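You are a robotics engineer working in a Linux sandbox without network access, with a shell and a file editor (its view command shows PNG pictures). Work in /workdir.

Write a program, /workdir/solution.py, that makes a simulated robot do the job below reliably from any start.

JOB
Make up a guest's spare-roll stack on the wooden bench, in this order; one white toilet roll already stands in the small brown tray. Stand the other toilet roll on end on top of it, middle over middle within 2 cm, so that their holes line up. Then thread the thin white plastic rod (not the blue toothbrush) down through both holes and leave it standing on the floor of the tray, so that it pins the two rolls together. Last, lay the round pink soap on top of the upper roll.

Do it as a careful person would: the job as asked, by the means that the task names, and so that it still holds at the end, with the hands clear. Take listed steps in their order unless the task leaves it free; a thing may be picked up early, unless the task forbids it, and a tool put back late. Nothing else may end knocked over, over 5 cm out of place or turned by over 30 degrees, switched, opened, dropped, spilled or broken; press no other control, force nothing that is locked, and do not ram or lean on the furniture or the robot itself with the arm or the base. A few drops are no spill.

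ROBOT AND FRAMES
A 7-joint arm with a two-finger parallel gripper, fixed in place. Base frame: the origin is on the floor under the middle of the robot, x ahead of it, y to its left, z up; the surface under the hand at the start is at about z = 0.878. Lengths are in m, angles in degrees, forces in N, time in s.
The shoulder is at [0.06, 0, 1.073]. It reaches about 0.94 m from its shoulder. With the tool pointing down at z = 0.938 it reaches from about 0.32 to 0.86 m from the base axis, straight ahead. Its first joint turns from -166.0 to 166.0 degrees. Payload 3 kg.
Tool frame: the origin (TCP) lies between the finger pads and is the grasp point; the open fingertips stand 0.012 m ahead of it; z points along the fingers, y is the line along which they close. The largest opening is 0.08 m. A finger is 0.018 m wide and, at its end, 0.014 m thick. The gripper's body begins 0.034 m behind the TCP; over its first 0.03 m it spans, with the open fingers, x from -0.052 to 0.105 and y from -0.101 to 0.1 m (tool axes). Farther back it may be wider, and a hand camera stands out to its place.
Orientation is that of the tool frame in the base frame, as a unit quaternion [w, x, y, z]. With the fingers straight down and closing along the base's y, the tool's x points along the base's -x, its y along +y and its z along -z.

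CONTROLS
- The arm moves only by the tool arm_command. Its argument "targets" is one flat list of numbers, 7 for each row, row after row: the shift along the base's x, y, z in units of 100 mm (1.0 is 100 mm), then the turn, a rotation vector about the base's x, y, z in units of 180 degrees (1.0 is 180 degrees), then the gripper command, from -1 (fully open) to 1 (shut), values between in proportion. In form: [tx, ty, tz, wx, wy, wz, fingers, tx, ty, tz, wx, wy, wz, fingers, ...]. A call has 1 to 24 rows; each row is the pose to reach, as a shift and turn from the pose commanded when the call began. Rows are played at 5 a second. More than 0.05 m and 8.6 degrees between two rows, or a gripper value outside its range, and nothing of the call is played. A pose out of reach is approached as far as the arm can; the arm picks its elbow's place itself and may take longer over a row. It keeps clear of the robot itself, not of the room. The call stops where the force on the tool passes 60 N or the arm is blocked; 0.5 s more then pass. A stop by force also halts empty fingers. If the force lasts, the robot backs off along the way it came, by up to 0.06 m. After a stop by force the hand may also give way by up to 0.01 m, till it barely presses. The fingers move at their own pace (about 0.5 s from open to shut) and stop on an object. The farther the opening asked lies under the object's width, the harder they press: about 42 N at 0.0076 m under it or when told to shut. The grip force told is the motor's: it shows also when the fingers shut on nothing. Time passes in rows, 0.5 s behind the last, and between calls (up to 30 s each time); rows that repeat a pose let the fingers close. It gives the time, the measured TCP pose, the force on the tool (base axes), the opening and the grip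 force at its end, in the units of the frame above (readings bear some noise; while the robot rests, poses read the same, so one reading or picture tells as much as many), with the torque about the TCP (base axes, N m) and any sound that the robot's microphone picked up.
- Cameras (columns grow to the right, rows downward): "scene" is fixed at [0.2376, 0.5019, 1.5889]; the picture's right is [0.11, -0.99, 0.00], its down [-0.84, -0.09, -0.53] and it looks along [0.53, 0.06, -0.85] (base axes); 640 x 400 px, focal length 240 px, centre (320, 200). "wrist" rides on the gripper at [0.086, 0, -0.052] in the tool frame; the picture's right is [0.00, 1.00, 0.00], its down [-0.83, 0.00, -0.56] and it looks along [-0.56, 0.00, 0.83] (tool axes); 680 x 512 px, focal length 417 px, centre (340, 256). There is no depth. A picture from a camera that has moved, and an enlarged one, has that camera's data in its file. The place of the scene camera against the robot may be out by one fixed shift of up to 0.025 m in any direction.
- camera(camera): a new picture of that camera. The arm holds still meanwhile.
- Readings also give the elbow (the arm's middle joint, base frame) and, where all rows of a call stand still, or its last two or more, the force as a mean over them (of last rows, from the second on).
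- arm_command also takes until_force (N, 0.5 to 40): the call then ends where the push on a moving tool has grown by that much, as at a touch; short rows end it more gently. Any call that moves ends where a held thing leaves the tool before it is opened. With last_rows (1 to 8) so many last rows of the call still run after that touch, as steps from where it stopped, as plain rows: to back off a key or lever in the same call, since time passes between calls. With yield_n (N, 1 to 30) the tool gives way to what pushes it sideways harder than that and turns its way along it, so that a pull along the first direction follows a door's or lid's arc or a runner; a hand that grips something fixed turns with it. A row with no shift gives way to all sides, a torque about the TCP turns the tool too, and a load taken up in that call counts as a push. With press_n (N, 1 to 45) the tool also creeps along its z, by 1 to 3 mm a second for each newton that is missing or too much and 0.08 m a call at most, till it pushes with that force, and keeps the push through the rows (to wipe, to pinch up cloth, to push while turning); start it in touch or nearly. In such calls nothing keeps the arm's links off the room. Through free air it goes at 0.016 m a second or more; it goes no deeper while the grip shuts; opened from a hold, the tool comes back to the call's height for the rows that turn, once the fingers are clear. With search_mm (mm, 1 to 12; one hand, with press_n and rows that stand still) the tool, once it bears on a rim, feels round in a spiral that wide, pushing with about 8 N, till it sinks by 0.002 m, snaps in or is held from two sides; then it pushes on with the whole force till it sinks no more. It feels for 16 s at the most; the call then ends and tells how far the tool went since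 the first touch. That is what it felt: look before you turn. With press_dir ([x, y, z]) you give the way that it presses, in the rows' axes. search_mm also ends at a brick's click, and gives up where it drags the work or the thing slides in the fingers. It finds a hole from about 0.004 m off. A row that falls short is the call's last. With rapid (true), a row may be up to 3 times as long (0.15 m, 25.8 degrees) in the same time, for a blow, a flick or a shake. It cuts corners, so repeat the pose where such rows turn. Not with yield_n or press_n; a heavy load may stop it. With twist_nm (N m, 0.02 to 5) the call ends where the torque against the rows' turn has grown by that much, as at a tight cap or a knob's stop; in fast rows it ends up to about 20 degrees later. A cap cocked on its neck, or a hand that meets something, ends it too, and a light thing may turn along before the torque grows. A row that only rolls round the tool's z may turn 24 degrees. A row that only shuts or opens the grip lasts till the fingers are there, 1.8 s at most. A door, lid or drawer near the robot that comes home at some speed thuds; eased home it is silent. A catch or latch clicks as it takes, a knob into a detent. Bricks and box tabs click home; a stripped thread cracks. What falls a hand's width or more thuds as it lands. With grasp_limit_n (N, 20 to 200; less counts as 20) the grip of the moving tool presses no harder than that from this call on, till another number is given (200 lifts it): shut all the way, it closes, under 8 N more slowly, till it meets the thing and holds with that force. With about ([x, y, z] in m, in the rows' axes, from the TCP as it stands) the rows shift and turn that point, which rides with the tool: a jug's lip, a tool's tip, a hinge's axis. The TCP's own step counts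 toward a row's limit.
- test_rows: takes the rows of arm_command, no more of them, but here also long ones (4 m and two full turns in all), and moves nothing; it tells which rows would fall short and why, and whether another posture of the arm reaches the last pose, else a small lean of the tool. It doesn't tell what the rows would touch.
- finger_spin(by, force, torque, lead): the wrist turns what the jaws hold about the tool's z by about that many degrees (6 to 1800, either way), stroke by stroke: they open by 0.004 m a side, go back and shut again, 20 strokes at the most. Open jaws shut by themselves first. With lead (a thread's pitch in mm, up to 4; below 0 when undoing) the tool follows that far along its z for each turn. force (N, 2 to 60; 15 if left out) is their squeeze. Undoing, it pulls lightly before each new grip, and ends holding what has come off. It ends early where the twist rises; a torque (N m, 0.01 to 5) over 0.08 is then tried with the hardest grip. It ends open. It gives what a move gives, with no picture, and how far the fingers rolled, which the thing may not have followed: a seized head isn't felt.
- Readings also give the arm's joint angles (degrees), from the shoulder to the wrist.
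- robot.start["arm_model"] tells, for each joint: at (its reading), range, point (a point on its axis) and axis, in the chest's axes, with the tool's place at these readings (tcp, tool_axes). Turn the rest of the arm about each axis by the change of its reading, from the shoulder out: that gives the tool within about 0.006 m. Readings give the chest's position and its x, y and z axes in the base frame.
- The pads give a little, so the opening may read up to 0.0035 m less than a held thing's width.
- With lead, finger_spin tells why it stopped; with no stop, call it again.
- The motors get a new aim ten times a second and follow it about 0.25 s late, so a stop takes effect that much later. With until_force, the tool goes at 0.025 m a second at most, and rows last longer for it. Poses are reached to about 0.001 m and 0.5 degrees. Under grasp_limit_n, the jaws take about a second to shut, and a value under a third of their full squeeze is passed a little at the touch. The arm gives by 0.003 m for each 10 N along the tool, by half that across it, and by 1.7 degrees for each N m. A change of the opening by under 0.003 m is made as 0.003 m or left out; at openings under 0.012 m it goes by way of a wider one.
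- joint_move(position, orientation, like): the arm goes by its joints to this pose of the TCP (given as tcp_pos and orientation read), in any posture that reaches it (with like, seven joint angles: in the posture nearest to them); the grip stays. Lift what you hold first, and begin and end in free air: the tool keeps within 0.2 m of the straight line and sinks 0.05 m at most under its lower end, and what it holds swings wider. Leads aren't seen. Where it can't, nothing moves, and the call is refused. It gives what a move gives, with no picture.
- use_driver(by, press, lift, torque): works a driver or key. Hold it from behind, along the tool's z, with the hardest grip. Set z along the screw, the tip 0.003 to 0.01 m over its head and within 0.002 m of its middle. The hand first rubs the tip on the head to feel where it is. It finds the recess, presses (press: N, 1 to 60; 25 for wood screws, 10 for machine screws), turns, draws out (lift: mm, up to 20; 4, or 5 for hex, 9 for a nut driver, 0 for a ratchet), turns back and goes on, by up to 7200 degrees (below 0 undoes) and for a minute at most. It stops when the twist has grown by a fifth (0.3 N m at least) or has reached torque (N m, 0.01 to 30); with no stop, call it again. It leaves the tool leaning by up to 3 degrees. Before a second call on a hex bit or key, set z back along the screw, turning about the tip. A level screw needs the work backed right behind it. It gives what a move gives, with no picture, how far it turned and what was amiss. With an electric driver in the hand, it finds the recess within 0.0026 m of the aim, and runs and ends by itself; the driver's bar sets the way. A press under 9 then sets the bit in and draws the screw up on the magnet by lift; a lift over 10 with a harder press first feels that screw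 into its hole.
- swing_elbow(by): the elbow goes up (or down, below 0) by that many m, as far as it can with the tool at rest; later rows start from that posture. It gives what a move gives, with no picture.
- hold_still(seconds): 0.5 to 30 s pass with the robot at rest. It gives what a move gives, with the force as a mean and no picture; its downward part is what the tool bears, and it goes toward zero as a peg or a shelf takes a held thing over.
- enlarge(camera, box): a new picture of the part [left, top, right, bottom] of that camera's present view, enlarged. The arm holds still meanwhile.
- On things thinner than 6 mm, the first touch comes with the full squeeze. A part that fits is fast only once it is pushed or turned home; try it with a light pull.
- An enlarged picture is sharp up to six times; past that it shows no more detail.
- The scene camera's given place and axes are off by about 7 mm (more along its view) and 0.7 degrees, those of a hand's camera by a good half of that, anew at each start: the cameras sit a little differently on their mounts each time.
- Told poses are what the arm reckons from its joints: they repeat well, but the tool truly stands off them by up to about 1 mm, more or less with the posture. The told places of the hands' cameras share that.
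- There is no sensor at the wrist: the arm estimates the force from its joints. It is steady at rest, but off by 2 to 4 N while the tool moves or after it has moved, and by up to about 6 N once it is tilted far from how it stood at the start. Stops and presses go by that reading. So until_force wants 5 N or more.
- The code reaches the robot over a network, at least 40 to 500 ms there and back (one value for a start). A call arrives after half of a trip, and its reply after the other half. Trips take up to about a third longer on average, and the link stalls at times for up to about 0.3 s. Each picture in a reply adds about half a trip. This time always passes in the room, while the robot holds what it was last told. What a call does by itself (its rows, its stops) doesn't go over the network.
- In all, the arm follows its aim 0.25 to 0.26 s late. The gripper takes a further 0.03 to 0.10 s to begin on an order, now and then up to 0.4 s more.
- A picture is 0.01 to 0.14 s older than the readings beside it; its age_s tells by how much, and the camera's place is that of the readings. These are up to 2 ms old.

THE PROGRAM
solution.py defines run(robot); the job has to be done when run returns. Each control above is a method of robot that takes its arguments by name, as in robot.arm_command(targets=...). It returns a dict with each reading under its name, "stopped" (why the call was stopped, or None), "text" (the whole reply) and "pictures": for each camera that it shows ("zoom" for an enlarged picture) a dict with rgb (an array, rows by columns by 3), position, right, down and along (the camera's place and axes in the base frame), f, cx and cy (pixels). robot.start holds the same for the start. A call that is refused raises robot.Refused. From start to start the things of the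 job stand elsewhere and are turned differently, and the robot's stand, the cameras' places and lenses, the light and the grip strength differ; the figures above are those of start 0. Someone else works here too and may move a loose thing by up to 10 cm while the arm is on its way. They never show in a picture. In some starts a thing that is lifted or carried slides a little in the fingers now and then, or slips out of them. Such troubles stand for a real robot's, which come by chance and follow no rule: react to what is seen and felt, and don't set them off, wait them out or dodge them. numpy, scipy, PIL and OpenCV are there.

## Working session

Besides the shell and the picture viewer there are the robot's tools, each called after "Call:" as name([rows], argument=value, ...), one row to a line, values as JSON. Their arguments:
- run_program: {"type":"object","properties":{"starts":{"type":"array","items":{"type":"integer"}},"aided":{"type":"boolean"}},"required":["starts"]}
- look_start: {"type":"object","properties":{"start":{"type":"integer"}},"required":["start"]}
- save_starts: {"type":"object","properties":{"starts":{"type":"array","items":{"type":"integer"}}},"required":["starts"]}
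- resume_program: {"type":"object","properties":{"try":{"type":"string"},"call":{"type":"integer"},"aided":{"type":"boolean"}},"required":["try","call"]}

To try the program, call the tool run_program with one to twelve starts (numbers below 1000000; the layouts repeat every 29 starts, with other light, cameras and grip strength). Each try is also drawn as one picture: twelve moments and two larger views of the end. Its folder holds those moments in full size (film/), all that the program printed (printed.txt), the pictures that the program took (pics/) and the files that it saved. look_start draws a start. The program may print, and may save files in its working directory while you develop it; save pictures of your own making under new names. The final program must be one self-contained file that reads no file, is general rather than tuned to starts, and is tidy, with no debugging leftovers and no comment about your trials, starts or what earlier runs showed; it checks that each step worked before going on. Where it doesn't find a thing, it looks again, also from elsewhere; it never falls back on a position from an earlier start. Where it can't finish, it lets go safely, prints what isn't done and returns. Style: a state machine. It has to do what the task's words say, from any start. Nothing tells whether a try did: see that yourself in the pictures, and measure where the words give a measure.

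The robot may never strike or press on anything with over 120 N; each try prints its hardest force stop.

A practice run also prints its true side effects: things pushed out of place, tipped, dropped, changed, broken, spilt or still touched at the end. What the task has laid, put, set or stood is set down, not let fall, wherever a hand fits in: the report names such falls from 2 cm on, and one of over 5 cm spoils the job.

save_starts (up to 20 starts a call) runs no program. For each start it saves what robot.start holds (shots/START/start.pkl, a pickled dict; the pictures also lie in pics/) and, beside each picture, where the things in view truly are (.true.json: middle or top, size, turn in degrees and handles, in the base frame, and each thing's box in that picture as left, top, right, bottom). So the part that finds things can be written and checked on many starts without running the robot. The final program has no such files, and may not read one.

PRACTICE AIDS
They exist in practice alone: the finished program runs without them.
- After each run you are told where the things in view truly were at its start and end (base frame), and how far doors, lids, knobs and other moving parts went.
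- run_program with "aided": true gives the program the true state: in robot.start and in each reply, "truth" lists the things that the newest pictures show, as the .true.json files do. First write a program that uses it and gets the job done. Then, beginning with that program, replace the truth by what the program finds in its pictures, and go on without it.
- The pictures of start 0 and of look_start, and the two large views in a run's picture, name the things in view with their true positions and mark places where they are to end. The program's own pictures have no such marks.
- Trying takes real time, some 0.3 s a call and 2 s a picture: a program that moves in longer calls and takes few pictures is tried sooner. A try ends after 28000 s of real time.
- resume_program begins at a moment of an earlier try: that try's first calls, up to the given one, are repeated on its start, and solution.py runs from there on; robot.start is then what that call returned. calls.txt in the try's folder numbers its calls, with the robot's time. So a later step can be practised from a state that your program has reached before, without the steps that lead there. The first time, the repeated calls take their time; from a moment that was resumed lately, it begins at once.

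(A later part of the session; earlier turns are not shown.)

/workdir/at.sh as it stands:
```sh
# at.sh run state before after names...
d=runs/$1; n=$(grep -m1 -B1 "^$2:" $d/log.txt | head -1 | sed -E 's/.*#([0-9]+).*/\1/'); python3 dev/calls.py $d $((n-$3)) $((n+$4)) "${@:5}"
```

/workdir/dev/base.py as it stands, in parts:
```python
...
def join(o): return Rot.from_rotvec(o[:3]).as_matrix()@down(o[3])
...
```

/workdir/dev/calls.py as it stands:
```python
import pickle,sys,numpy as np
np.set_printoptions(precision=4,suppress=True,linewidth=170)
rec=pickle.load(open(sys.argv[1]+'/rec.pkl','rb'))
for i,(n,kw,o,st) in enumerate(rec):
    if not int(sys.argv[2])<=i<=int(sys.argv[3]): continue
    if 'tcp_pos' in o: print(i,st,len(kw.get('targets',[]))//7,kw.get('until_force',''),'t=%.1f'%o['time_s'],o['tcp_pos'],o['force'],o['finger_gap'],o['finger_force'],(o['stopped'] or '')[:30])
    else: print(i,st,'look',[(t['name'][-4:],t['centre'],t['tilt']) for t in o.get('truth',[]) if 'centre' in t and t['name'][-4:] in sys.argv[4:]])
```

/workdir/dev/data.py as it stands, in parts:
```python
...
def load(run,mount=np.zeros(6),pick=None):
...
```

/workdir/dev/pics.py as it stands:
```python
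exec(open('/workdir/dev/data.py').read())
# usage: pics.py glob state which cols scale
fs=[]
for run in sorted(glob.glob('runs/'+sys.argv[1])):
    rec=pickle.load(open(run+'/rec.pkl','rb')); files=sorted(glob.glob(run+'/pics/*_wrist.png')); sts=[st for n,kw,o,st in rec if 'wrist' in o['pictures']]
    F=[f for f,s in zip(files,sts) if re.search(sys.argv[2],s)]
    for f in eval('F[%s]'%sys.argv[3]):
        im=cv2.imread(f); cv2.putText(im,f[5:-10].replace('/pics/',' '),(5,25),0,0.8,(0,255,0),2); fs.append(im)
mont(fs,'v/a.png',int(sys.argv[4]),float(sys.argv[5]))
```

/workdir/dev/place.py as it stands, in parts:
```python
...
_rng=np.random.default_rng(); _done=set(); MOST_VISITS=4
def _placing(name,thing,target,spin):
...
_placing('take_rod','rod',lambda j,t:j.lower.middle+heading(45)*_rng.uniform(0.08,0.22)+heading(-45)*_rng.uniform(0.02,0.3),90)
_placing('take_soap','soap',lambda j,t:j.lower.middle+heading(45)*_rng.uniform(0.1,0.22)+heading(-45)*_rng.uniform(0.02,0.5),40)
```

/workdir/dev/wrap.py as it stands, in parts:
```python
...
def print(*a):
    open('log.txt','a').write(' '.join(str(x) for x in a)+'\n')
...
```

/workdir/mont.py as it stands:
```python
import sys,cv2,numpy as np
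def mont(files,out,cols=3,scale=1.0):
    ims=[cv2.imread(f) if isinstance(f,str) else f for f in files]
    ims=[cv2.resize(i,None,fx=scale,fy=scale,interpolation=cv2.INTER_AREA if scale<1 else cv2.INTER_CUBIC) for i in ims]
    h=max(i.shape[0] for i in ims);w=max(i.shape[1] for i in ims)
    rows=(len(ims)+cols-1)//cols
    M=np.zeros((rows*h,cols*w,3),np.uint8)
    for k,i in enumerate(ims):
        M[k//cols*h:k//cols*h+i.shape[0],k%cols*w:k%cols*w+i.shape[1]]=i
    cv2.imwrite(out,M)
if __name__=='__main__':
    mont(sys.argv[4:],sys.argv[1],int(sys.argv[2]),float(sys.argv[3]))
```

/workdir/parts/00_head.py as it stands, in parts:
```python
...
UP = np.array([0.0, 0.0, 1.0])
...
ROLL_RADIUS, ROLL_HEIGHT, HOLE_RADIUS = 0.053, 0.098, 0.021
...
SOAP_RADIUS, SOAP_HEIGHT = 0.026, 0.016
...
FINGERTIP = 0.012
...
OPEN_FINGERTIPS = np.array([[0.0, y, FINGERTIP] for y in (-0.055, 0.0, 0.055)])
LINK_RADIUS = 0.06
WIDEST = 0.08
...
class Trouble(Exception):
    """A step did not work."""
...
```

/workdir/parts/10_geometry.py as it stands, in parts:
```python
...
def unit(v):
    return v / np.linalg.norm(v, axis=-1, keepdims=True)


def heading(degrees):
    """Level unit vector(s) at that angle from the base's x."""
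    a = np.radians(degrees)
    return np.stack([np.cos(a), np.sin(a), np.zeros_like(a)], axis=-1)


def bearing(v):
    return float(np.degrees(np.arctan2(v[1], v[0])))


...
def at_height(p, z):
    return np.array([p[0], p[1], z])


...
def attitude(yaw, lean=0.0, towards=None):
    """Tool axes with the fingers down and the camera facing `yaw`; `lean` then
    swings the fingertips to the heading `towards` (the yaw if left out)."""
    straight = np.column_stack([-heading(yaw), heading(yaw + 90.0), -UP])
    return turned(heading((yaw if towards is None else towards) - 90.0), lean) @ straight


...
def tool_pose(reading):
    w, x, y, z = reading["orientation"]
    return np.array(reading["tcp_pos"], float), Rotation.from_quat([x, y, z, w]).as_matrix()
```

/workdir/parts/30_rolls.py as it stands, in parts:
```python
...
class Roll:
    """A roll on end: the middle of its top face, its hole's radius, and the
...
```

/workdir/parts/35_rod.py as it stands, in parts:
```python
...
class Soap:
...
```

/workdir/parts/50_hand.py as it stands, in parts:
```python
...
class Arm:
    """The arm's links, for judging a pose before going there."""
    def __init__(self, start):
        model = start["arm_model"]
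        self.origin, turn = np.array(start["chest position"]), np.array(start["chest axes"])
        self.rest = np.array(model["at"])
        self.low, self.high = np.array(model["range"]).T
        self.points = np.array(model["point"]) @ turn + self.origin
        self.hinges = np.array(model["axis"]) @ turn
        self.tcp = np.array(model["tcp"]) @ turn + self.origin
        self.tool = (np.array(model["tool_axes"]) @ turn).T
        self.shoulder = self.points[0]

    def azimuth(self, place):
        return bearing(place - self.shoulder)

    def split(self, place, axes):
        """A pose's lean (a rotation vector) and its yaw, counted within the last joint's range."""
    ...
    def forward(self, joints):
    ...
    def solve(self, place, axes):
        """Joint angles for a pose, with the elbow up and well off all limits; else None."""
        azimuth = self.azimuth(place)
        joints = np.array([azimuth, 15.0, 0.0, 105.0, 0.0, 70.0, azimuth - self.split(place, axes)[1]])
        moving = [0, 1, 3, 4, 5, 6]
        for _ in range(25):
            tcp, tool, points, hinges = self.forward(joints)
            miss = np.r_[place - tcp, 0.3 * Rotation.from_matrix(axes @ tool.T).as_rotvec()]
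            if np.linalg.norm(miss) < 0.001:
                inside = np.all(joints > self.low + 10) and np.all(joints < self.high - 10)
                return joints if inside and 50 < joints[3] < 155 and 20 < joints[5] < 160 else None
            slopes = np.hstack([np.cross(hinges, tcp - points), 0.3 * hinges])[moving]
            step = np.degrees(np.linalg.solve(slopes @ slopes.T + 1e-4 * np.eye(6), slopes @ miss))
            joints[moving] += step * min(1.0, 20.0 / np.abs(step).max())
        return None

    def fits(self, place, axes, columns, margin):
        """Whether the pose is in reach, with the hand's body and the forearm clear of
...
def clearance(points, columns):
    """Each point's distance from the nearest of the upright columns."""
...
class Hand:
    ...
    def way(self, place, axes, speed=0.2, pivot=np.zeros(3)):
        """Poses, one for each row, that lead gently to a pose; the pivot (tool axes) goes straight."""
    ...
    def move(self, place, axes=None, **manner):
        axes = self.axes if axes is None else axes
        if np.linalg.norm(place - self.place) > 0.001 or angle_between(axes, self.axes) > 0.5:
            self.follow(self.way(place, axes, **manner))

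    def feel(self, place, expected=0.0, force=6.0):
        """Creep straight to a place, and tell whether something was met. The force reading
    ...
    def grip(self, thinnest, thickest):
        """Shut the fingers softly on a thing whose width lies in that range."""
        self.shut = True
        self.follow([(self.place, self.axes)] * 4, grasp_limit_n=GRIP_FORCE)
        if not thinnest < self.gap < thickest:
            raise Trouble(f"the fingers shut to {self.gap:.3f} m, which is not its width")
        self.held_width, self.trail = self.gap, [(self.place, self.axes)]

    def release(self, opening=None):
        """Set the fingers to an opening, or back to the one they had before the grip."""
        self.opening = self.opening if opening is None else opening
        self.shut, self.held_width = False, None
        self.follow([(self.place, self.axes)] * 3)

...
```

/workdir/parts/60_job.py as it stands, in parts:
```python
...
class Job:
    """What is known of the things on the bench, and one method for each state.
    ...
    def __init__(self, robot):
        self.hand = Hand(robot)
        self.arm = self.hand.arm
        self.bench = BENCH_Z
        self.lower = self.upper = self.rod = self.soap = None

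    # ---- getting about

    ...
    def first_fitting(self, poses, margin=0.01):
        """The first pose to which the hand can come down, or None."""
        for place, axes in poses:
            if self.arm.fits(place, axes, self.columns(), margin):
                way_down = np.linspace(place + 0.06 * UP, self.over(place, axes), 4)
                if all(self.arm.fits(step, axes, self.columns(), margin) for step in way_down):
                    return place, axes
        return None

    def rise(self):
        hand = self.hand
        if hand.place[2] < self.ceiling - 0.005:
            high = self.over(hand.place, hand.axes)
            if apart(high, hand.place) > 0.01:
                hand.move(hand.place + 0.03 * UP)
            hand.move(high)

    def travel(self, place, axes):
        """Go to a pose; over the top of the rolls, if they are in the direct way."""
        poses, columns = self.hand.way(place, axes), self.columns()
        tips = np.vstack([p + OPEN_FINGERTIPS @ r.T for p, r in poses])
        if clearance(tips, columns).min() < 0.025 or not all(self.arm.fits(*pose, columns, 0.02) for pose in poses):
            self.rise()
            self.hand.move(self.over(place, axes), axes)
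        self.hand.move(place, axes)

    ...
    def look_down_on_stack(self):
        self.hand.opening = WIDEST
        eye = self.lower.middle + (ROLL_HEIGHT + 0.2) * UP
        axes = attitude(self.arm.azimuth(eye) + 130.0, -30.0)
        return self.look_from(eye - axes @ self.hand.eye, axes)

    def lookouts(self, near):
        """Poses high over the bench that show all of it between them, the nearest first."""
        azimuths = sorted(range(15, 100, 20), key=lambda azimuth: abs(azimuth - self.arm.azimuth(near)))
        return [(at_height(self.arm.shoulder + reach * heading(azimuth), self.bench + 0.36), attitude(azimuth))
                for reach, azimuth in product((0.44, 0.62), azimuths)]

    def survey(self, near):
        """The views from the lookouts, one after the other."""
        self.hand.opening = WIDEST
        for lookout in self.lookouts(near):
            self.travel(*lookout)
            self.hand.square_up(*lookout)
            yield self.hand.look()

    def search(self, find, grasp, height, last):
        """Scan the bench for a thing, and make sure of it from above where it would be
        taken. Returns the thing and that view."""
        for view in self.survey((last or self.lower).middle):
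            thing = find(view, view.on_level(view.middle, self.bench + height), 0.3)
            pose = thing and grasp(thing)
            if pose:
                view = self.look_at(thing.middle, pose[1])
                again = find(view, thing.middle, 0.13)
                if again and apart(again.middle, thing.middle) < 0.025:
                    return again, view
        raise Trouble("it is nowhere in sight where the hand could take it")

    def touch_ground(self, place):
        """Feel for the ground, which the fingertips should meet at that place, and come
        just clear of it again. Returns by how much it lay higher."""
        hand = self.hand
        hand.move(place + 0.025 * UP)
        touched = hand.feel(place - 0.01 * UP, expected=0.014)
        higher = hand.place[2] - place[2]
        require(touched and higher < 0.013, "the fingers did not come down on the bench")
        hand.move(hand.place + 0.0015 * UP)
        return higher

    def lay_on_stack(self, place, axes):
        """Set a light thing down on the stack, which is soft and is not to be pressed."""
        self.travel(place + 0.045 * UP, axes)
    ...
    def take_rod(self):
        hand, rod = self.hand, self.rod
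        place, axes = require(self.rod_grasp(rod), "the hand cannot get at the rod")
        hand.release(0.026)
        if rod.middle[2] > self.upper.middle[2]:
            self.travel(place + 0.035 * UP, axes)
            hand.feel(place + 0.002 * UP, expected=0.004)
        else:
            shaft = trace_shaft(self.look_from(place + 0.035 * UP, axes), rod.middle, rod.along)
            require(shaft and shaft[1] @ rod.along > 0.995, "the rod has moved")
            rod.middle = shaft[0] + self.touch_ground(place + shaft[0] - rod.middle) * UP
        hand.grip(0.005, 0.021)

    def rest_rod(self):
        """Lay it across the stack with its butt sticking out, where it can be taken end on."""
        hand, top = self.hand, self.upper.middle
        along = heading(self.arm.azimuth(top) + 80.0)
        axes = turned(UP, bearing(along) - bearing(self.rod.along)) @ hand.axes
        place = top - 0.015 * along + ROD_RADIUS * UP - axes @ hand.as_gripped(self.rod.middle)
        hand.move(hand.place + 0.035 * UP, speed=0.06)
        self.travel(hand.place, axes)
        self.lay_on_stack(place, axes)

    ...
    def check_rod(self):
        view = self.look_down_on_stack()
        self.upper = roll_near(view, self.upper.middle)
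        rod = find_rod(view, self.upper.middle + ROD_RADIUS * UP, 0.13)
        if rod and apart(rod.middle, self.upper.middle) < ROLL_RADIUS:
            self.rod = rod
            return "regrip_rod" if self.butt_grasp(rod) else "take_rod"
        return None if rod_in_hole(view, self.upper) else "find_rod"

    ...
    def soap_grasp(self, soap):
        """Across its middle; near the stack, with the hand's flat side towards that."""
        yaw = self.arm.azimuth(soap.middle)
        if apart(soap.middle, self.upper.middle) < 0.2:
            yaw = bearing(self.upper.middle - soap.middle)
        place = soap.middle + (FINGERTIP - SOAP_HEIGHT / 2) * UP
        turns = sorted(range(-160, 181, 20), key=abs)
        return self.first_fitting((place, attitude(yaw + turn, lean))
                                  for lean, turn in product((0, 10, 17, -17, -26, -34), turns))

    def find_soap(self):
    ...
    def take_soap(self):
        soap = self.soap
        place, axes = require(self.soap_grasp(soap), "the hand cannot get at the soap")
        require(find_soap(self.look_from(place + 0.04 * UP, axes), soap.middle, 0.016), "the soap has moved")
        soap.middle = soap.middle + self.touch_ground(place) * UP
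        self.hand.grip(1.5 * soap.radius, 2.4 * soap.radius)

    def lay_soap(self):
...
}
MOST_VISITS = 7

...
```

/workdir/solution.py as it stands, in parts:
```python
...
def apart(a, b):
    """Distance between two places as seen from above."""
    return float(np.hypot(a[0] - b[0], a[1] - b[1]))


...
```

```bash
cd /workdir && for d in runs/013_start*; do echo "== ${d#runs/}"; grep -v '^\.\|^tip\|^hole\|thud' $d/log.txt | cut -c1-200 | uniq -c | head -14; done
```

```text
== 013_start0
      1 stack_roll: SCEN lost at [0.3684 0.4774 1.0809], 0.04 from the stack
      1 check_stack: the roll is not seen in its place
      1 find_roll: it is nowhere in sight where the hand could take it
      1 check_stack: the roll is not seen in its place
      1 find_roll: it is nowhere in sight where the hand could take it
      1 check_stack: the roll is not seen in its place
      1 find_roll: it is nowhere in sight where the hand could take it
      1 check_stack: the roll is not seen in its place
      1 Not done: standing the spare roll on the one in the tray; threading the rod through both rolls; laying the soap on top
      1 end [('roll', [0.218, 0.554, 0.931], 90), ('roll', [0.337, 0.494, 0.93], 0), (' rod', [0.501, 0.313, 0.882], 90)]
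== 013_start1
      1 lift_roll: SCEN lost at [0.2219 0.7134 1.0946], 0.19 from the stack
      1    ! 132.9 stopped in row 23 the held thing left the tool; the commanded pose is now the measured one
      1 rest_rod: it slipped out of the fingers
      1    ! 168.5 stopped in row 4 the held thing left the tool; the commanded pose is now the measured one
      1 rest_rod: it slipped out of the fingers
      1    ! 202.7 stopped in row 4 the held thing left the tool; the commanded pose is now the measured one
      1 rest_rod: it slipped out of the fingers
      1 rest_rod: SCEN lost at [0.4877 0.3622 1.1449], 0.25 from the stack
      1 Not done: threading the rod through both rolls; laying the soap on top
      1 end [('roll', [0.325, 0.554, 1.033], 0), ('roll', [0.33, 0.553, 0.935], 0), (' rod', [0.485, 0.363, 0.887], 90), ('soap', [0.61, 0.295, 0.89], 0)]
== 013_start10
      1 lift_roll: SCEN lost at [0.1736 0.6113 1.1047], 0.10 from the stack
      1 thread_rod: SCEN lost at [0.2822 0.5717 1.2746], 0.02 from the stack
      1    ! 324.8 stopped in row 4 the held thing left the tool; the commanded pose is now the measured one
      1 lay_soap: SCEN lost at [0.5063 0.4929 1.0583], 0.25 from the stack
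      1 check_soap: the soap does not lie on the upper roll
      1 Done: the rolls are stacked and pinned, with the soap on top.
== 013_start11
      1 lift_roll: SCEN lost at [0.2255 0.6631 1.0912], 0.10 from the stack
      1 take_rod: the rod has moved
      1 rest_rod: SCEN lost at [0.347  0.6056 1.137 ], 0.03 from the stack
      1 lay_soap: SCEN lost at [0.4811 0.5748 1.1369], 0.17 from the stack
      1 check_soap: the soap does not lie on the upper roll
      1 Done: the rolls are stacked and pinned, with the soap on top.
== 013_start14
      1 take_roll: the roll is not seen in its place
      1 lift_roll: SCEN lost at [0.1832 0.6104 1.0892], 0.10 from the stack
      1 thread_rod: SCEN lost at [0.369  0.5305 1.2025], 0.10 from the stack
      3 find_rod: it is nowhere in sight where the hand could take it
      1 Not done: threading the rod through both rolls; laying the soap on top
      1 end [('roll', [0.28, 0.574, 1.023], 0), ('roll', [0.28, 0.573, 0.925], 0), (' rod', [0.329, 0.587, 1.077], 90), ('soap', [0.376, 0.393, 0.88], 0)]
== 013_start2
      1 lift_roll: SCEN lost at [0.2269 0.5634 1.0845], 0.10 from the stack
      1    ! 121.8 stopped in row 7 the held thing left the tool; the commanded pose is now the measured one
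      1 rest_rod: it slipped out of the fingers
      1 rest_rod: SCEN lost at [0.3309 0.5086 1.1337], 0.02 from the stack
      1 lay_soap: SCEN lost at [0.319  0.5166 1.1326], 0.00 from the stack
      1 check_soap: the soap does not lie on the upper roll
      3 take_soap: the fingers did not come down on the bench
      1 Not done: laying the soap on top
      1 end [('roll', [0.319, 0.518, 1.024], 0), ('roll', [0.319, 0.518, 0.926], 0), (' rod', [0.312, 0.514, 0.962], 5), ('soap', [0.897, 0.074, 0.881], 0)]
== 013_start3
      1 stack_roll: SCEN lost at [0.3082 0.5704 1.0937], 0.01 from the stack
      1 check_stack: the roll is not seen in its place
      1 thread_rod: SCEN lost at [0.3211 0.5643 1.2704], 0.01 from the stack
      1 take_soap: the soap has moved
      1 lay_soap: SCEN lost at [0.3176 0.5509 1.1462], 0.02 from the stack
      1 check_soap: the soap does not lie on the upper roll
      1    ! 251.5 stopped in row 7 the held thing left the tool; the commanded pose is now the measured one
      1 lay_soap: it slipped out of the fingers
      1 check_soap: the soap does not lie on the upper roll
      1 Done: the rolls are stacked and pinned, with the soap on top.
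== 013_start4
      1 lift_roll: SCEN lost at [0.2976 0.6834 1.1004], 0.19 from the stack
      1 thread_rod: SCEN lost at [0.4446 0.4895 1.2596], 0.06 from the stack
      1 lay_soap: SCEN lost at [0.3944 0.5263 1.1494], 0.01 from the stack
      1 check_soap: the soap does not lie on the upper roll
      1 find_soap: it is nowhere in sight where the hand could take it
      1 check_soap: the soap does not lie on the upper roll
      1 find_soap: it is nowhere in sight where the hand could take it
      1 check_soap: the soap does not lie on the upper roll
      1 find_soap: it is nowhere in sight where the hand could take it
      1 check_soap: the soap does not lie on the upper roll
      1 Not done: laying the soap on top
      1 end [('roll', [0.394, 0.527, 1.039], 0), ('roll', [0.397, 0.527, 0.941], 0), (' rod', [0.386, 0.525, 0.977], 5), ('soap', [0.449, 0.439, 0.896], 0)]
== 013_start5
      1 take_roll: the roll is not seen in its place
      1 lift_roll: SCEN lost at [0.3035 0.6769 1.0966], 0.19 from the stack
      1 rest_rod: SCEN lost at [0.5703 0.3315 1.1457], 0.25 from the stack
      1 lay_soap: SCEN lost at [0.4296 0.5206 1.1464], 0.02 from the stack
      1 check_soap: the soap does not lie on the upper roll
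      1 find_soap: it is nowhere in sight where the hand could take it
      1 check_soap: the soap does not lie on the upper roll
      1 find_soap: it is nowhere in sight where the hand could take it
      1 check_soap: the soap does not lie on the upper roll
      1 find_soap: it is nowhere in sight where the hand could take it
      1 check_soap: the soap does not lie on the upper roll
      1 Not done: laying the soap on top
      1 end [('roll', [0.414, 0.527, 1.034], 0), ('roll', [0.415, 0.527, 0.936], 0), (' rod', [0.417, 0.531, 0.972], 3), ('soap', [0.505, 0.483, 0.89], 0)]
== 013_start6
      1 stack_roll: SCEN lost at [0.3535 0.5582 1.0858], 0.04 from the stack
      1 check_stack: the roll is not seen in its place
      1 find_roll: it is nowhere in sight where the hand could take it
      1 check_stack: the roll is not seen in its place
      1 find_roll: it is nowhere in sight where the hand could take it
      1 check_stack: the roll is not seen in its place
      1 find_roll: it is nowhere in sight where the hand could take it
      1 check_stack: the roll is not seen in its place
      1 Not done: standing the spare roll on the one in the tray; threading the rod through both rolls; laying the soap on top
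      1 end [('roll', [0.224, 0.743, 0.932], 92), ('roll', [0.324, 0.571, 0.933], 0), (' rod', [0.504, 0.41, 0.885], 90), ('soap', [0.566, 0.478, 0.887], 0)]
== 013_start7
      1 lift_roll: SCEN lost at [0.1253 0.7296 1.0915], 0.25 from the stack
      1 thread_rod: SCEN lost at [0.3827 0.491  1.1537], 0.11 from the stack
      1 lay_soap: SCEN lost at [0.297  0.5321 1.1412], 0.02 from the stack
      1 check_soap: the soap does not lie on the upper roll
      1 Done: the rolls are stacked and pinned, with the soap on top.
== 013_start9
      1 lift_roll: SCEN lost at [0.2654 0.5783 1.1023], 0.10 from the stack
      1 thread_rod: SCEN lost at [0.394  0.5082 1.2693], 0.04 from the stack
      1    ! 204.2 the forearm leant on something, up to 35 N 
      1    ! 204.2 stopped in row 7 the arm was blocked; the commanded pose is now the measured one
      1 rest_rod: stopped in row 7: the arm was blocked; the commanded pose is now the measured one
      1    ! 209.7 the forearm leant on something, up to 5 N 
      1    ! 264.6 the forearm leant on something, up to 16 N 
      1    ! 264.6 stopped in row 7 the arm was blocked; the commanded pose is now the measured one
      1 rest_rod: stopped in row 7: the arm was blocked; the commanded pose is now the measured one
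      1    ! 325.3 the forearm leant on something, up to 28 N 
      1    ! 325.3 stopped in row 7 the arm was blocked; the commanded pose is now the measured one
      1 rest_rod: stopped in row 7: the arm was blocked; the commanded pose is now the measured one
      1    ! 330.9 the forearm leant on something, up to 12 N 
      1 Not done: threading the rod through both rolls; laying the soap on top
```

```bash
cd /workdir && cat > dev/t1.py <<'E'
exec(open('/workdir/dev/data.py').read())
rec=pickle.load(open('runs/013_start9/rec.pkl','rb')); arm=Arm(rec[0][2])
k=[i for i,x in enumerate(rec) if 'blocked' in (x[2].get('stopped') or '')][0]
for i in range(k-14,k+3):
    n,kw,o,st=rec[i]
    if 'tcp_pos' in o:
        p,R=tool_pose(o); l,y=arm.split(p,R); j=arm.solve(p,R); P=arm.forward(np.array(o['joint angles']))[2]
        print(i,st,len(kw.get('targets',[]))//7,p.round(3),'lean %.0f yaw %.0f'%(np.degrees(np.arcsin(-R[2,0])),y),np.round(o['joint angles']).astype(int),None if j is None else j.round().astype(int),P[5].round(2))
    else: print(i,[(t['name'][-4:],t['centre']) for t in o['truth'] if t['name'][-4:] in('roll',' rod')])
E
python3 dev/t1.py; sh at.sh 013_start2 take_soap 6 1 soap; python3 dev/pics.py '013_start14' 'check_rod' '1:3' 2 0.8
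```

```text
95 find_rod 10 [0.575 0.518 1.151] lean 0 yaw 45 [46 38 -1 52  0 90  0] [45 38  0 52  0 90  0] [0.51 0.46 1.36]
96 [('roll', [0.359, 0.529, 1.04]), ('roll', [0.358, 0.528, 0.942]), (' rod', [0.596, 0.543, 0.897])]
97 take_rod 3 [0.575 0.517 1.152] lean 0 yaw 45 [46 37 -1 52  0 90  0] [45 37  0 52  0 90  0] [0.51 0.46 1.36]
98 take_rod 18 [0.578 0.548 0.937] lean 12 yaw 168 [  34   54   18   57   -5   77 -120] [  44   52    0   57   10   77 -126] [0.56 0.47 1.15]
99 [('roll', [0.359, 0.529, 1.04]), ('roll', [0.358, 0.528, 0.942]), (' rod', [0.596, 0.543, 0.897])]
100 take_rod 1 [0.578 0.548 0.928] lean 12 yaw 167 [  34   54   18   58   -5   76 -120] [  44   53    0   58   10   76 -126] [0.56 0.47 1.14]
101 take_rod 10 [0.579 0.548 0.903] lean 12 yaw 167 [  34   55   18   59   -5   73 -120] [  44   54    0   59   10   74 -126] [0.56 0.47 1.12]
102 take_rod 1 [0.578 0.547 0.904] lean 12 yaw 167 [  34   55   18   60   -5   73 -120] [  44   54    0   59   10   74 -127] [0.56 0.47 1.12]
103 take_rod 4 [0.578 0.547 0.904] lean 12 yaw 168 [  34   55   18   60   -5   73 -120] [  44   54    0   59   10   74 -127] [0.56 0.47 1.12]
104 rest_rod 4 [0.578 0.547 0.94 ] lean 12 yaw 167 [  34   53   19   58   -5   77 -120] [  44   52    0   58   10   77 -126] [0.56 0.47 1.15]
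105 rest_rod 2 [0.578 0.547 0.97 ] lean 12 yaw 167 [  34   52   19   55   -5   80 -120] [  44   51    0   55   10   81 -125] [0.56 0.47 1.18]
106 rest_rod 6 [0.537 0.503 1.151] lean 12 yaw 167 [  30   35   22   58   -2   94 -118] [  44   34    0   58   10   95 -124] [0.52 0.43 1.36]
107 rest_rod 24 [0.559 0.527 1.152] lean 5 yaw 0 [51 37 -4 54 -5 90 48] [49 37  0 54 -8 90 49] [0.48 0.48 1.36]
108 rest_rod 6 [0.564 0.534 1.151] lean 11 yaw -39 [ 56  38 -11  52  -5  89  87] [ 50  38   0  52 -11  90  89] [0.47 0.49 1.35]
109 rest_rod 7 [0.578 0.547 0.95 ] lean 12 yaw -39 [ 58  45 -13  71  -3  64  89] [ 49  44   0  71 -13  65  94] [0.49 0.5  1.15]
110 rest_rod 24 [0.549 0.516 1.151] lean -2 yaw 78 [ 42  35   8  56  -4  92 -30] [ 46  35   0  56   1  92 -32] [0.5  0.46 1.36]
111 rest_rod 24 [0.578 0.546 0.91 ] lean 12 yaw 168 [  33   55   19   59   -6   74 -120] [  44   53    0   59   10   74 -127] [0.56 0.47 1.12]
137 find_soap 9  t=247.4 [0.771, 0.0621, 1.1332] [1.1, -0.4, 0.5] 0.0798 0.1 
138 find_soap look [('soap', [0.897, 0.074, 0.881], 0)]
139 take_soap 8  t=250.0 [0.8972, 0.0738, 0.9257] [1.1, -0.2, 0.7] 0.0798 0.1 
140 take_soap look [('soap', [0.897, 0.074, 0.881], 0)]
141 take_soap 1  t=251.0 [0.8971, 0.0742, 0.9109] [0.1, -1.4, 0.5] 0.0798 0.1 
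142 take_soap 10 6.0 t=252.7 [0.8969, 0.0742, 0.9] [1.0, -1.7, 1.9] 0.0798 0.1 stopped in row 5: the force on
143 take_soap 8 6.0 t=254.0 [0.897, 0.0744, 0.8999] [0.2, -0.7, 1.5] 0.0798 0.0 stopped in row 3: the force on
144 take_soap 3  t=255.2 [0.897, 0.0744, 0.8999] [0.5, 0.4, 3.1] 0.0798 0.1 
```

View /workdir/v/a.png

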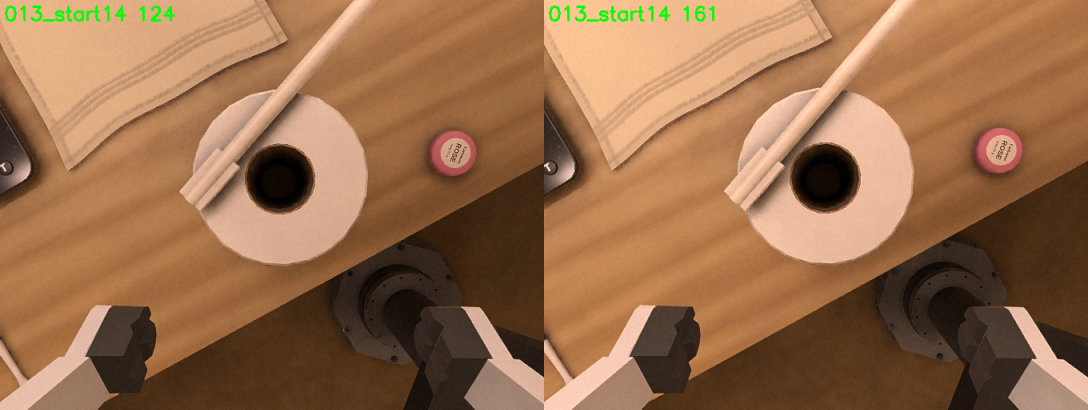

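```bash
cd /workdir && cat > dev/t1.py <<'E'
exec(open('/workdir/dev/data.py').read())
rec=pickle.load(open('runs/013_start9/rec.pkl','rb')); arm=Arm(rec[0][2])
for k in [i for i,x in enumerate(rec) if 'blocked' in (x[2].get('stopped') or '')]:
    o=rec[k][2]; top=lambda rr:[max([np.array(t['centre']) for t in x[2]['truth'] if t['name'].endswith('roll')],key=lambda c:c[2])+0.049*UP for x in rr if sum(t['name'].endswith('roll') for t in x[2].get('truth') or [])==2]
    a,b=top(rec[:k])[-1],top(rec[k:])[0]
    for j in (np.array(o['joint angles']),arm.solve(*tool_pose(o))):
        _,_,P,H=arm.forward(j); wrist,forearm,aside=P[5],H[4],H[5]
        balls=np.array([wrist - back * forearm + out * aside for back, out in ((0, 0), (0, 0.04), (0, 0.08), (0.07, 0.07), (0.14, 0.05), (0.22, 0))])
        print(k,a,b,(clearance(balls,[(b,ROLL_RADIUS)])*1000).round())
    print(P[3],wrist,forearm,aside,(b-wrist)@forearm,(b-wrist)@aside)
for r in (0.56,0.62,0.68,0.7):
  for h in (0.2,0.22,0.24):
    eye=at_height(arm.shoulder+r*heading(60),1.09+h); print(r,h,[ (lambda j: None if j is None else int(j[3]))(arm.solve(eye-attitude(60+y,-30)@[0.086,0,-0.052],attitude(60+y,-30))) for y in (40,70,100,130,150,170,190)])
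E
python3 dev/t1.py
```

```text
109 [0.359 0.529 1.089] [0.357 0.529 1.087] [103.  74.  53.  80. 117. 193.]
109 [0.359 0.529 1.089] [0.357 0.529 1.087] [109.  78.  54.  81. 123. 203.]
[0.2431 0.2113 1.2414] [0.4936 0.5006 1.1529] [ 0.5926  0.6843 -0.4248] [-0.7991  0.5655 -0.2038] -0.03345293604790855 0.13865752513846613
135 [0.357 0.529 1.089] [0.357 0.529 1.089] [103.  74.  53.  77. 113. 188.]
135 [0.357 0.529 1.089] [0.357 0.529 1.089] [109.  78.  54.  79. 120. 199.]
[0.2444 0.2131 1.2375] [0.4953 0.5033 1.1534] [ 0.5953  0.6883 -0.4146] [-0.7981  0.5661 -0.2062] -0.0379591237564107 0.13824772243206931
161 [0.357 0.529 1.089] [0.351 0.528 1.087] [105.  75.  52.  75. 111. 187.]
161 [0.357 0.529 1.089] [0.351 0.528 1.087] [111.  79.  53.  77. 118. 198.]
[0.2442 0.2135 1.2374] [0.494  0.5032 1.1486] [ 0.591   0.6853 -0.4255] [-0.8012  0.5601 -0.2106] -0.04132036671148151 0.14142999706407922
0.56 0.2 [56, 82, 103, 121, 129, 134, 134]
0.56 0.22 [50, 78, 101, 118, 127, 131, 131]
0.56 0.24 [None, 74, 98, 115, 124, 129, 129]
0.62 0.2 [None, 61, 90, 110, 119, 124, 124]
0.62 0.22 [None, 56, 87, 107, 116, 122, 122]
0.62 0.24 [None, None, 84, 105, 114, 119, 119]
0.68 0.2 [None, None, 73, 97, 107, 113, 113]
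0.68 0.22 [None, None, 69, 94, 105, 110, 110]
0.68 0.24 [None, None, 65, 91, 102, 108, 108]
0.7 0.2 [None, None, 66, 92, 103, 108, 108]
0.7 0.22 [None, None, 61, 89, 100, 106, 106]
0.7 0.24 [None, None, 56, 86, 98, 103, 103]
```

```bash
cd /workdir && sed -i 's/joints = np.array(\[azimuth, 15.0, 0.0, 105.0,/joints = np.array([azimuth - 0.7 * ELBOW_SWING, 15.0, ELBOW_SWING, 105.0,/' parts/50_hand.py && sed -i 's/^LINK_RADIUS = 0.06/LINK_RADIUS = 0.06\nELBOW_SWING = 0.0/' parts/00_head.py && cat > dev/map.py <<'E'
exec(open('/workdir/dev/data.py').read())
import types
from multiprocessing import Pool
job=Job(types.SimpleNamespace(start=pickle.load(open(f'shots/2/start.pkl','rb')))); arm=job.arm
def grasp(self, soap):
    inward=unit(at_height(self.upper.middle - soap.middle,0)); yaw=bearing(inward)
    place = soap.middle + (FINGERTIP - SOAP_HEIGHT / 2) * UP
    return self.soap_grasp(soap) or self.first_fitting(((place-0.005*inward,attitude(yaw+t,l)) for l in (10,17,20) for t in (0,)),0.004)
def row(a):
    global ELBOW_SWING
    r,ELBOW_SWING,d=a; lo=at_height(arm.shoulder+r*heading(63),0.975); job.lower=Roll(lo,.021,None); job.bench=0.8735; job.upper=Roll(lo+0.098*UP,.021,None)
    return ''.join('.' if grasp(job,Soap(at_height(lo+d*heading(63+rel),job.bench+0.008),0.026)) else 'X' for rel in range(-150,151,20))
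with Pool(8) as P:
  for r in (0.57,0.66):
    print('r',r,'swing 0,25,40,55')
    for d in (0.09,0.1,0.115,0.13,0.16):
        print(d,'\t',' '.join(P.map(row,[(r,s,d) for s in (0,25,40,55)])))
E
nproc; python3 dev/map.py
```

```text
2
r 0.57 swing 0,25,40,55
0.09 	 X.XXXXXXXXXXXX.X X.XXXXXXXXXXXX.X X..XXXXXXXXXXX.X X...XXXXXXXXXX..
0.1 	 ..XXXXXXXXXXX... ...XXXXXXXXXX... ...XXXXXXXXXX... X...XXXXXXXXXX..
0.115 	 ...XXXX..XXX.... ...XXXXX..XX.... ....XXXX..XXX... .....XXXX.XXX...
0.13 	 ................ ................ ................ .......XX.......
0.16 	 ................ ................ ........X....... ........X.......
r 0.66 swing 0,25,40,55
0.09 	 X.XXXXXXXXXXX..X X..XXXXXXXXXXX.. X...XXXXXXXXXX.. X...XXXXXXXXXX..
0.1 	 ...XXXXXXXXXX... ...XXXXXXXXXX... ....XXXXXXXXX... ....XXXXXXXXXX..
0.115 	 ...XXXXXXXX..... ....XXXXXXXX.... .....XXXXXXX.... .....XXXXXXXX...
0.13 	 ......XXXX...... ......XXXX...... ......XXXX...... ......XXXX......
0.16 	 ......XXXX...... ......XXXX...... ......XXXX...... ......XXXX......
```

```bash
cd /workdir && sed -i '/^ELBOW_SWING/d' parts/00_head.py && python3 - <<'E'
def sub(f,a,b):
    s=open(f).read(); assert s.count(a)==1,(f,a,s.count(a)); open(f,'w').write(s.replace(a,b))
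J='parts/60_job.py'; H='parts/50_hand.py'
sub(H,'''        joints = np.array([azimuth - 0.7 * ELBOW_SWING, 15.0, ELBOW_SWING, 105.0, 0.0, 70.0, azimuth - self.split(place, axes)[1]])
''','''        roll = azimuth - self.split(place, axes)[1]
        joints = np.array([azimuth - 0.7 * self.swing, 15.0, self.swing, 105.0, 0.0, 70.0, roll])
''')
sub(H,'''        self.shoulder = self.points[0]
''','''        self.shoulder = self.points[0]
        self.swing = 0.0  # the third joint's angle, which takes the elbow aside
''')
sub(J,'''        """The views from the lookouts, one after the other."""
        self.hand.opening = WIDEST
        for lookout in self.lookouts(near):
            self.travel(*lookout)
''','''        """The views from the lookouts; then once more with the elbow aside, which
        lets the forearm come down closer to the stack."""
        self.hand.opening = WIDEST
        for swing, lookout in product((0.0, 45.0), self.lookouts(near)):
            self.travel(*lookout)
            self.arm.swing = swing
''')
sub(J,'''    def travel(self, place, axes):
        """Go to a pose; over the top of the rolls, if they are in the direct way."""
        poses, columns = self.hand.way(place, axes), self.columns()
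        tips = np.vstack([p + OPEN_FINGERTIPS @ r.T for p, r in poses])
        if clearance(tips, columns).min() < 0.025 or not all(self.arm.fits(*pose, columns, 0.02) for pose in poses):
''','''    def way_is_free(self, place, axes):
        poses, columns = self.hand.way(place, axes), self.columns()
        tips = np.vstack([p + OPEN_FINGERTIPS @ r.T for p, r in poses])
        return clearance(tips, columns).min() > 0.025 and all(self.arm.fits(*pose, columns, 0.02) for pose in poses)

    def travel(self, place, axes):
        """Go to a pose; over the top of the rolls, if they are in the direct way."""
        if not self.way_is_free(place, axes):
''')
sub(J,'''        self.travel(hand.place, axes)
''','''        if self.way_is_free(hand.place, axes):
            hand.move(hand.place, axes)
''')
sub(J,'(ROLL_HEIGHT + 0.2) * UP','(ROLL_HEIGHT + 0.235) * UP')
sub(J,'apart(rod.middle, self.upper.middle) < ROLL_RADIUS:','apart(rod.middle, self.upper.middle) < ROLL_RADIUS + 0.005:')
sub(J,'''        return self.first_fitting((place, attitude(yaw + turn, lean))
                                  for lean, turn in product((0, 10, 17, -17, -26, -34), turns))
''','''        easy = ((place, attitude(yaw + turn, lean)) for lean, turn in product((0, 10, 17, -17, -26, -34), turns))
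        tight = ((place - 0.005 * heading(yaw), attitude(yaw, lean)) for lean in (10, 17, 20))
        return self.first_fitting(easy) or self.first_fitting(tight, margin=0.004)
''')
sub(J,'''        """The first pose to which the hand can come down, or None."""
        for place, axes in poses:
            if self.arm.fits(place, axes, self.columns(), margin):
''','''        """The first pose to which the hand can come down, and that has not failed before; or None."""
        for place, axes in poses:
            failed = any(apart(place, p) < 0.025 and abs(axes[:, 1] @ r[:, 1]) > 0.8 for p, r in self.failed_grasps)
            if not failed and self.arm.fits(place, axes, self.columns(), margin):
''')
sub(J,'''        self.lower = self.upper = self.rod = self.soap = None
''','''        self.lower = self.upper = self.rod = self.soap = None
        self.failed_grasps = []
''')
sub(J,'''    def touch_ground(self, place):
        """Feel for the ground, which the fingertips should meet at that place, and come
        just clear of it again. Returns by how much it lay higher."""
        hand = self.hand
''','''    def pinch_off_ground(self, place, thinnest, thickest):
        """Feel for the ground, which the fingertips should meet at that place, and grip
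        just clear of it. Returns by how much it lay higher."""
        hand = self.hand
        self.failed_grasps.append((place, hand.axes))
''')
sub(J,'''        hand.move(hand.place + 0.0015 * UP)
        return higher
''','''        hand.move(hand.place + 0.0015 * UP)
        hand.grip(thinnest, thickest)
        self.failed_grasps.clear()
        return higher
''')
sub(J,'''            hand.feel(place + 0.002 * UP, expected=0.004)
        else:
''','''            hand.feel(place + 0.002 * UP, expected=0.004)
            hand.grip(0.005, 0.021)
        else:
''')
sub(J,'''self.touch_ground(place + shaft[0] - rod.middle) * UP
        hand.grip(0.005, 0.021)
''','''self.pinch_off_ground(place + shaft[0] - rod.middle, 0.005, 0.021) * UP
''')
sub(J,'''self.touch_ground(place) * UP
        self.hand.grip(1.5 * soap.radius, 2.4 * soap.radius)
''','''self.pinch_off_ground(place, 1.5 * soap.radius, 2.4 * soap.radius) * UP
''')
sub(J,'''        raise Trouble("it is nowhere in sight''','''        self.failed_grasps.clear()
        raise Trouble("it is nowhere in sight''')
sub(J,'MOST_VISITS = 7','MOST_VISITS = 8')
sub('dev/place.py','''_placing('take_soap','soap',lambda j,t:j.lower.middle+heading(45)*_rng.uniform(0.1,0.22)+heading(-45)*_rng.uniform(0.02,0.5),40)''','''def _drop_soap():
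    f=Job.take_soap
    def g(job):
        f(job)
        if 'soap' in _done: return
        _done.add('soap'); h=job.hand; az=job.arm.azimuth(job.lower.middle)
        t=at_height(job.lower.middle+_rng.uniform(0.092,0.11)*heading(-45+_rng.uniform(-20,30)),job.ceiling-0.05)
        h.move(h.place+0.04*UP); job.travel(t,attitude(bearing(job.lower.middle-t))); h.move(t-0.03*UP); h.release(); job.rise(); raise Trouble('SCEN dropped at %s'%t)
    Job.take_soap=g
_drop_soap()''')
E
cat parts/*.py dev/place.py dev/wrap.py > solution.py; python3 -c "import solution"; cat > b2.sh <<'E'
for d in runs/$1_start*; do echo "== ${d#runs/}"; grep -v '^\.\|^tip\|^hole\|thud\|left the tool' $d/log.txt | cut -c1-200 | awk '!s[$0]++' | head -12; done
E
```

```text
(no output)
```

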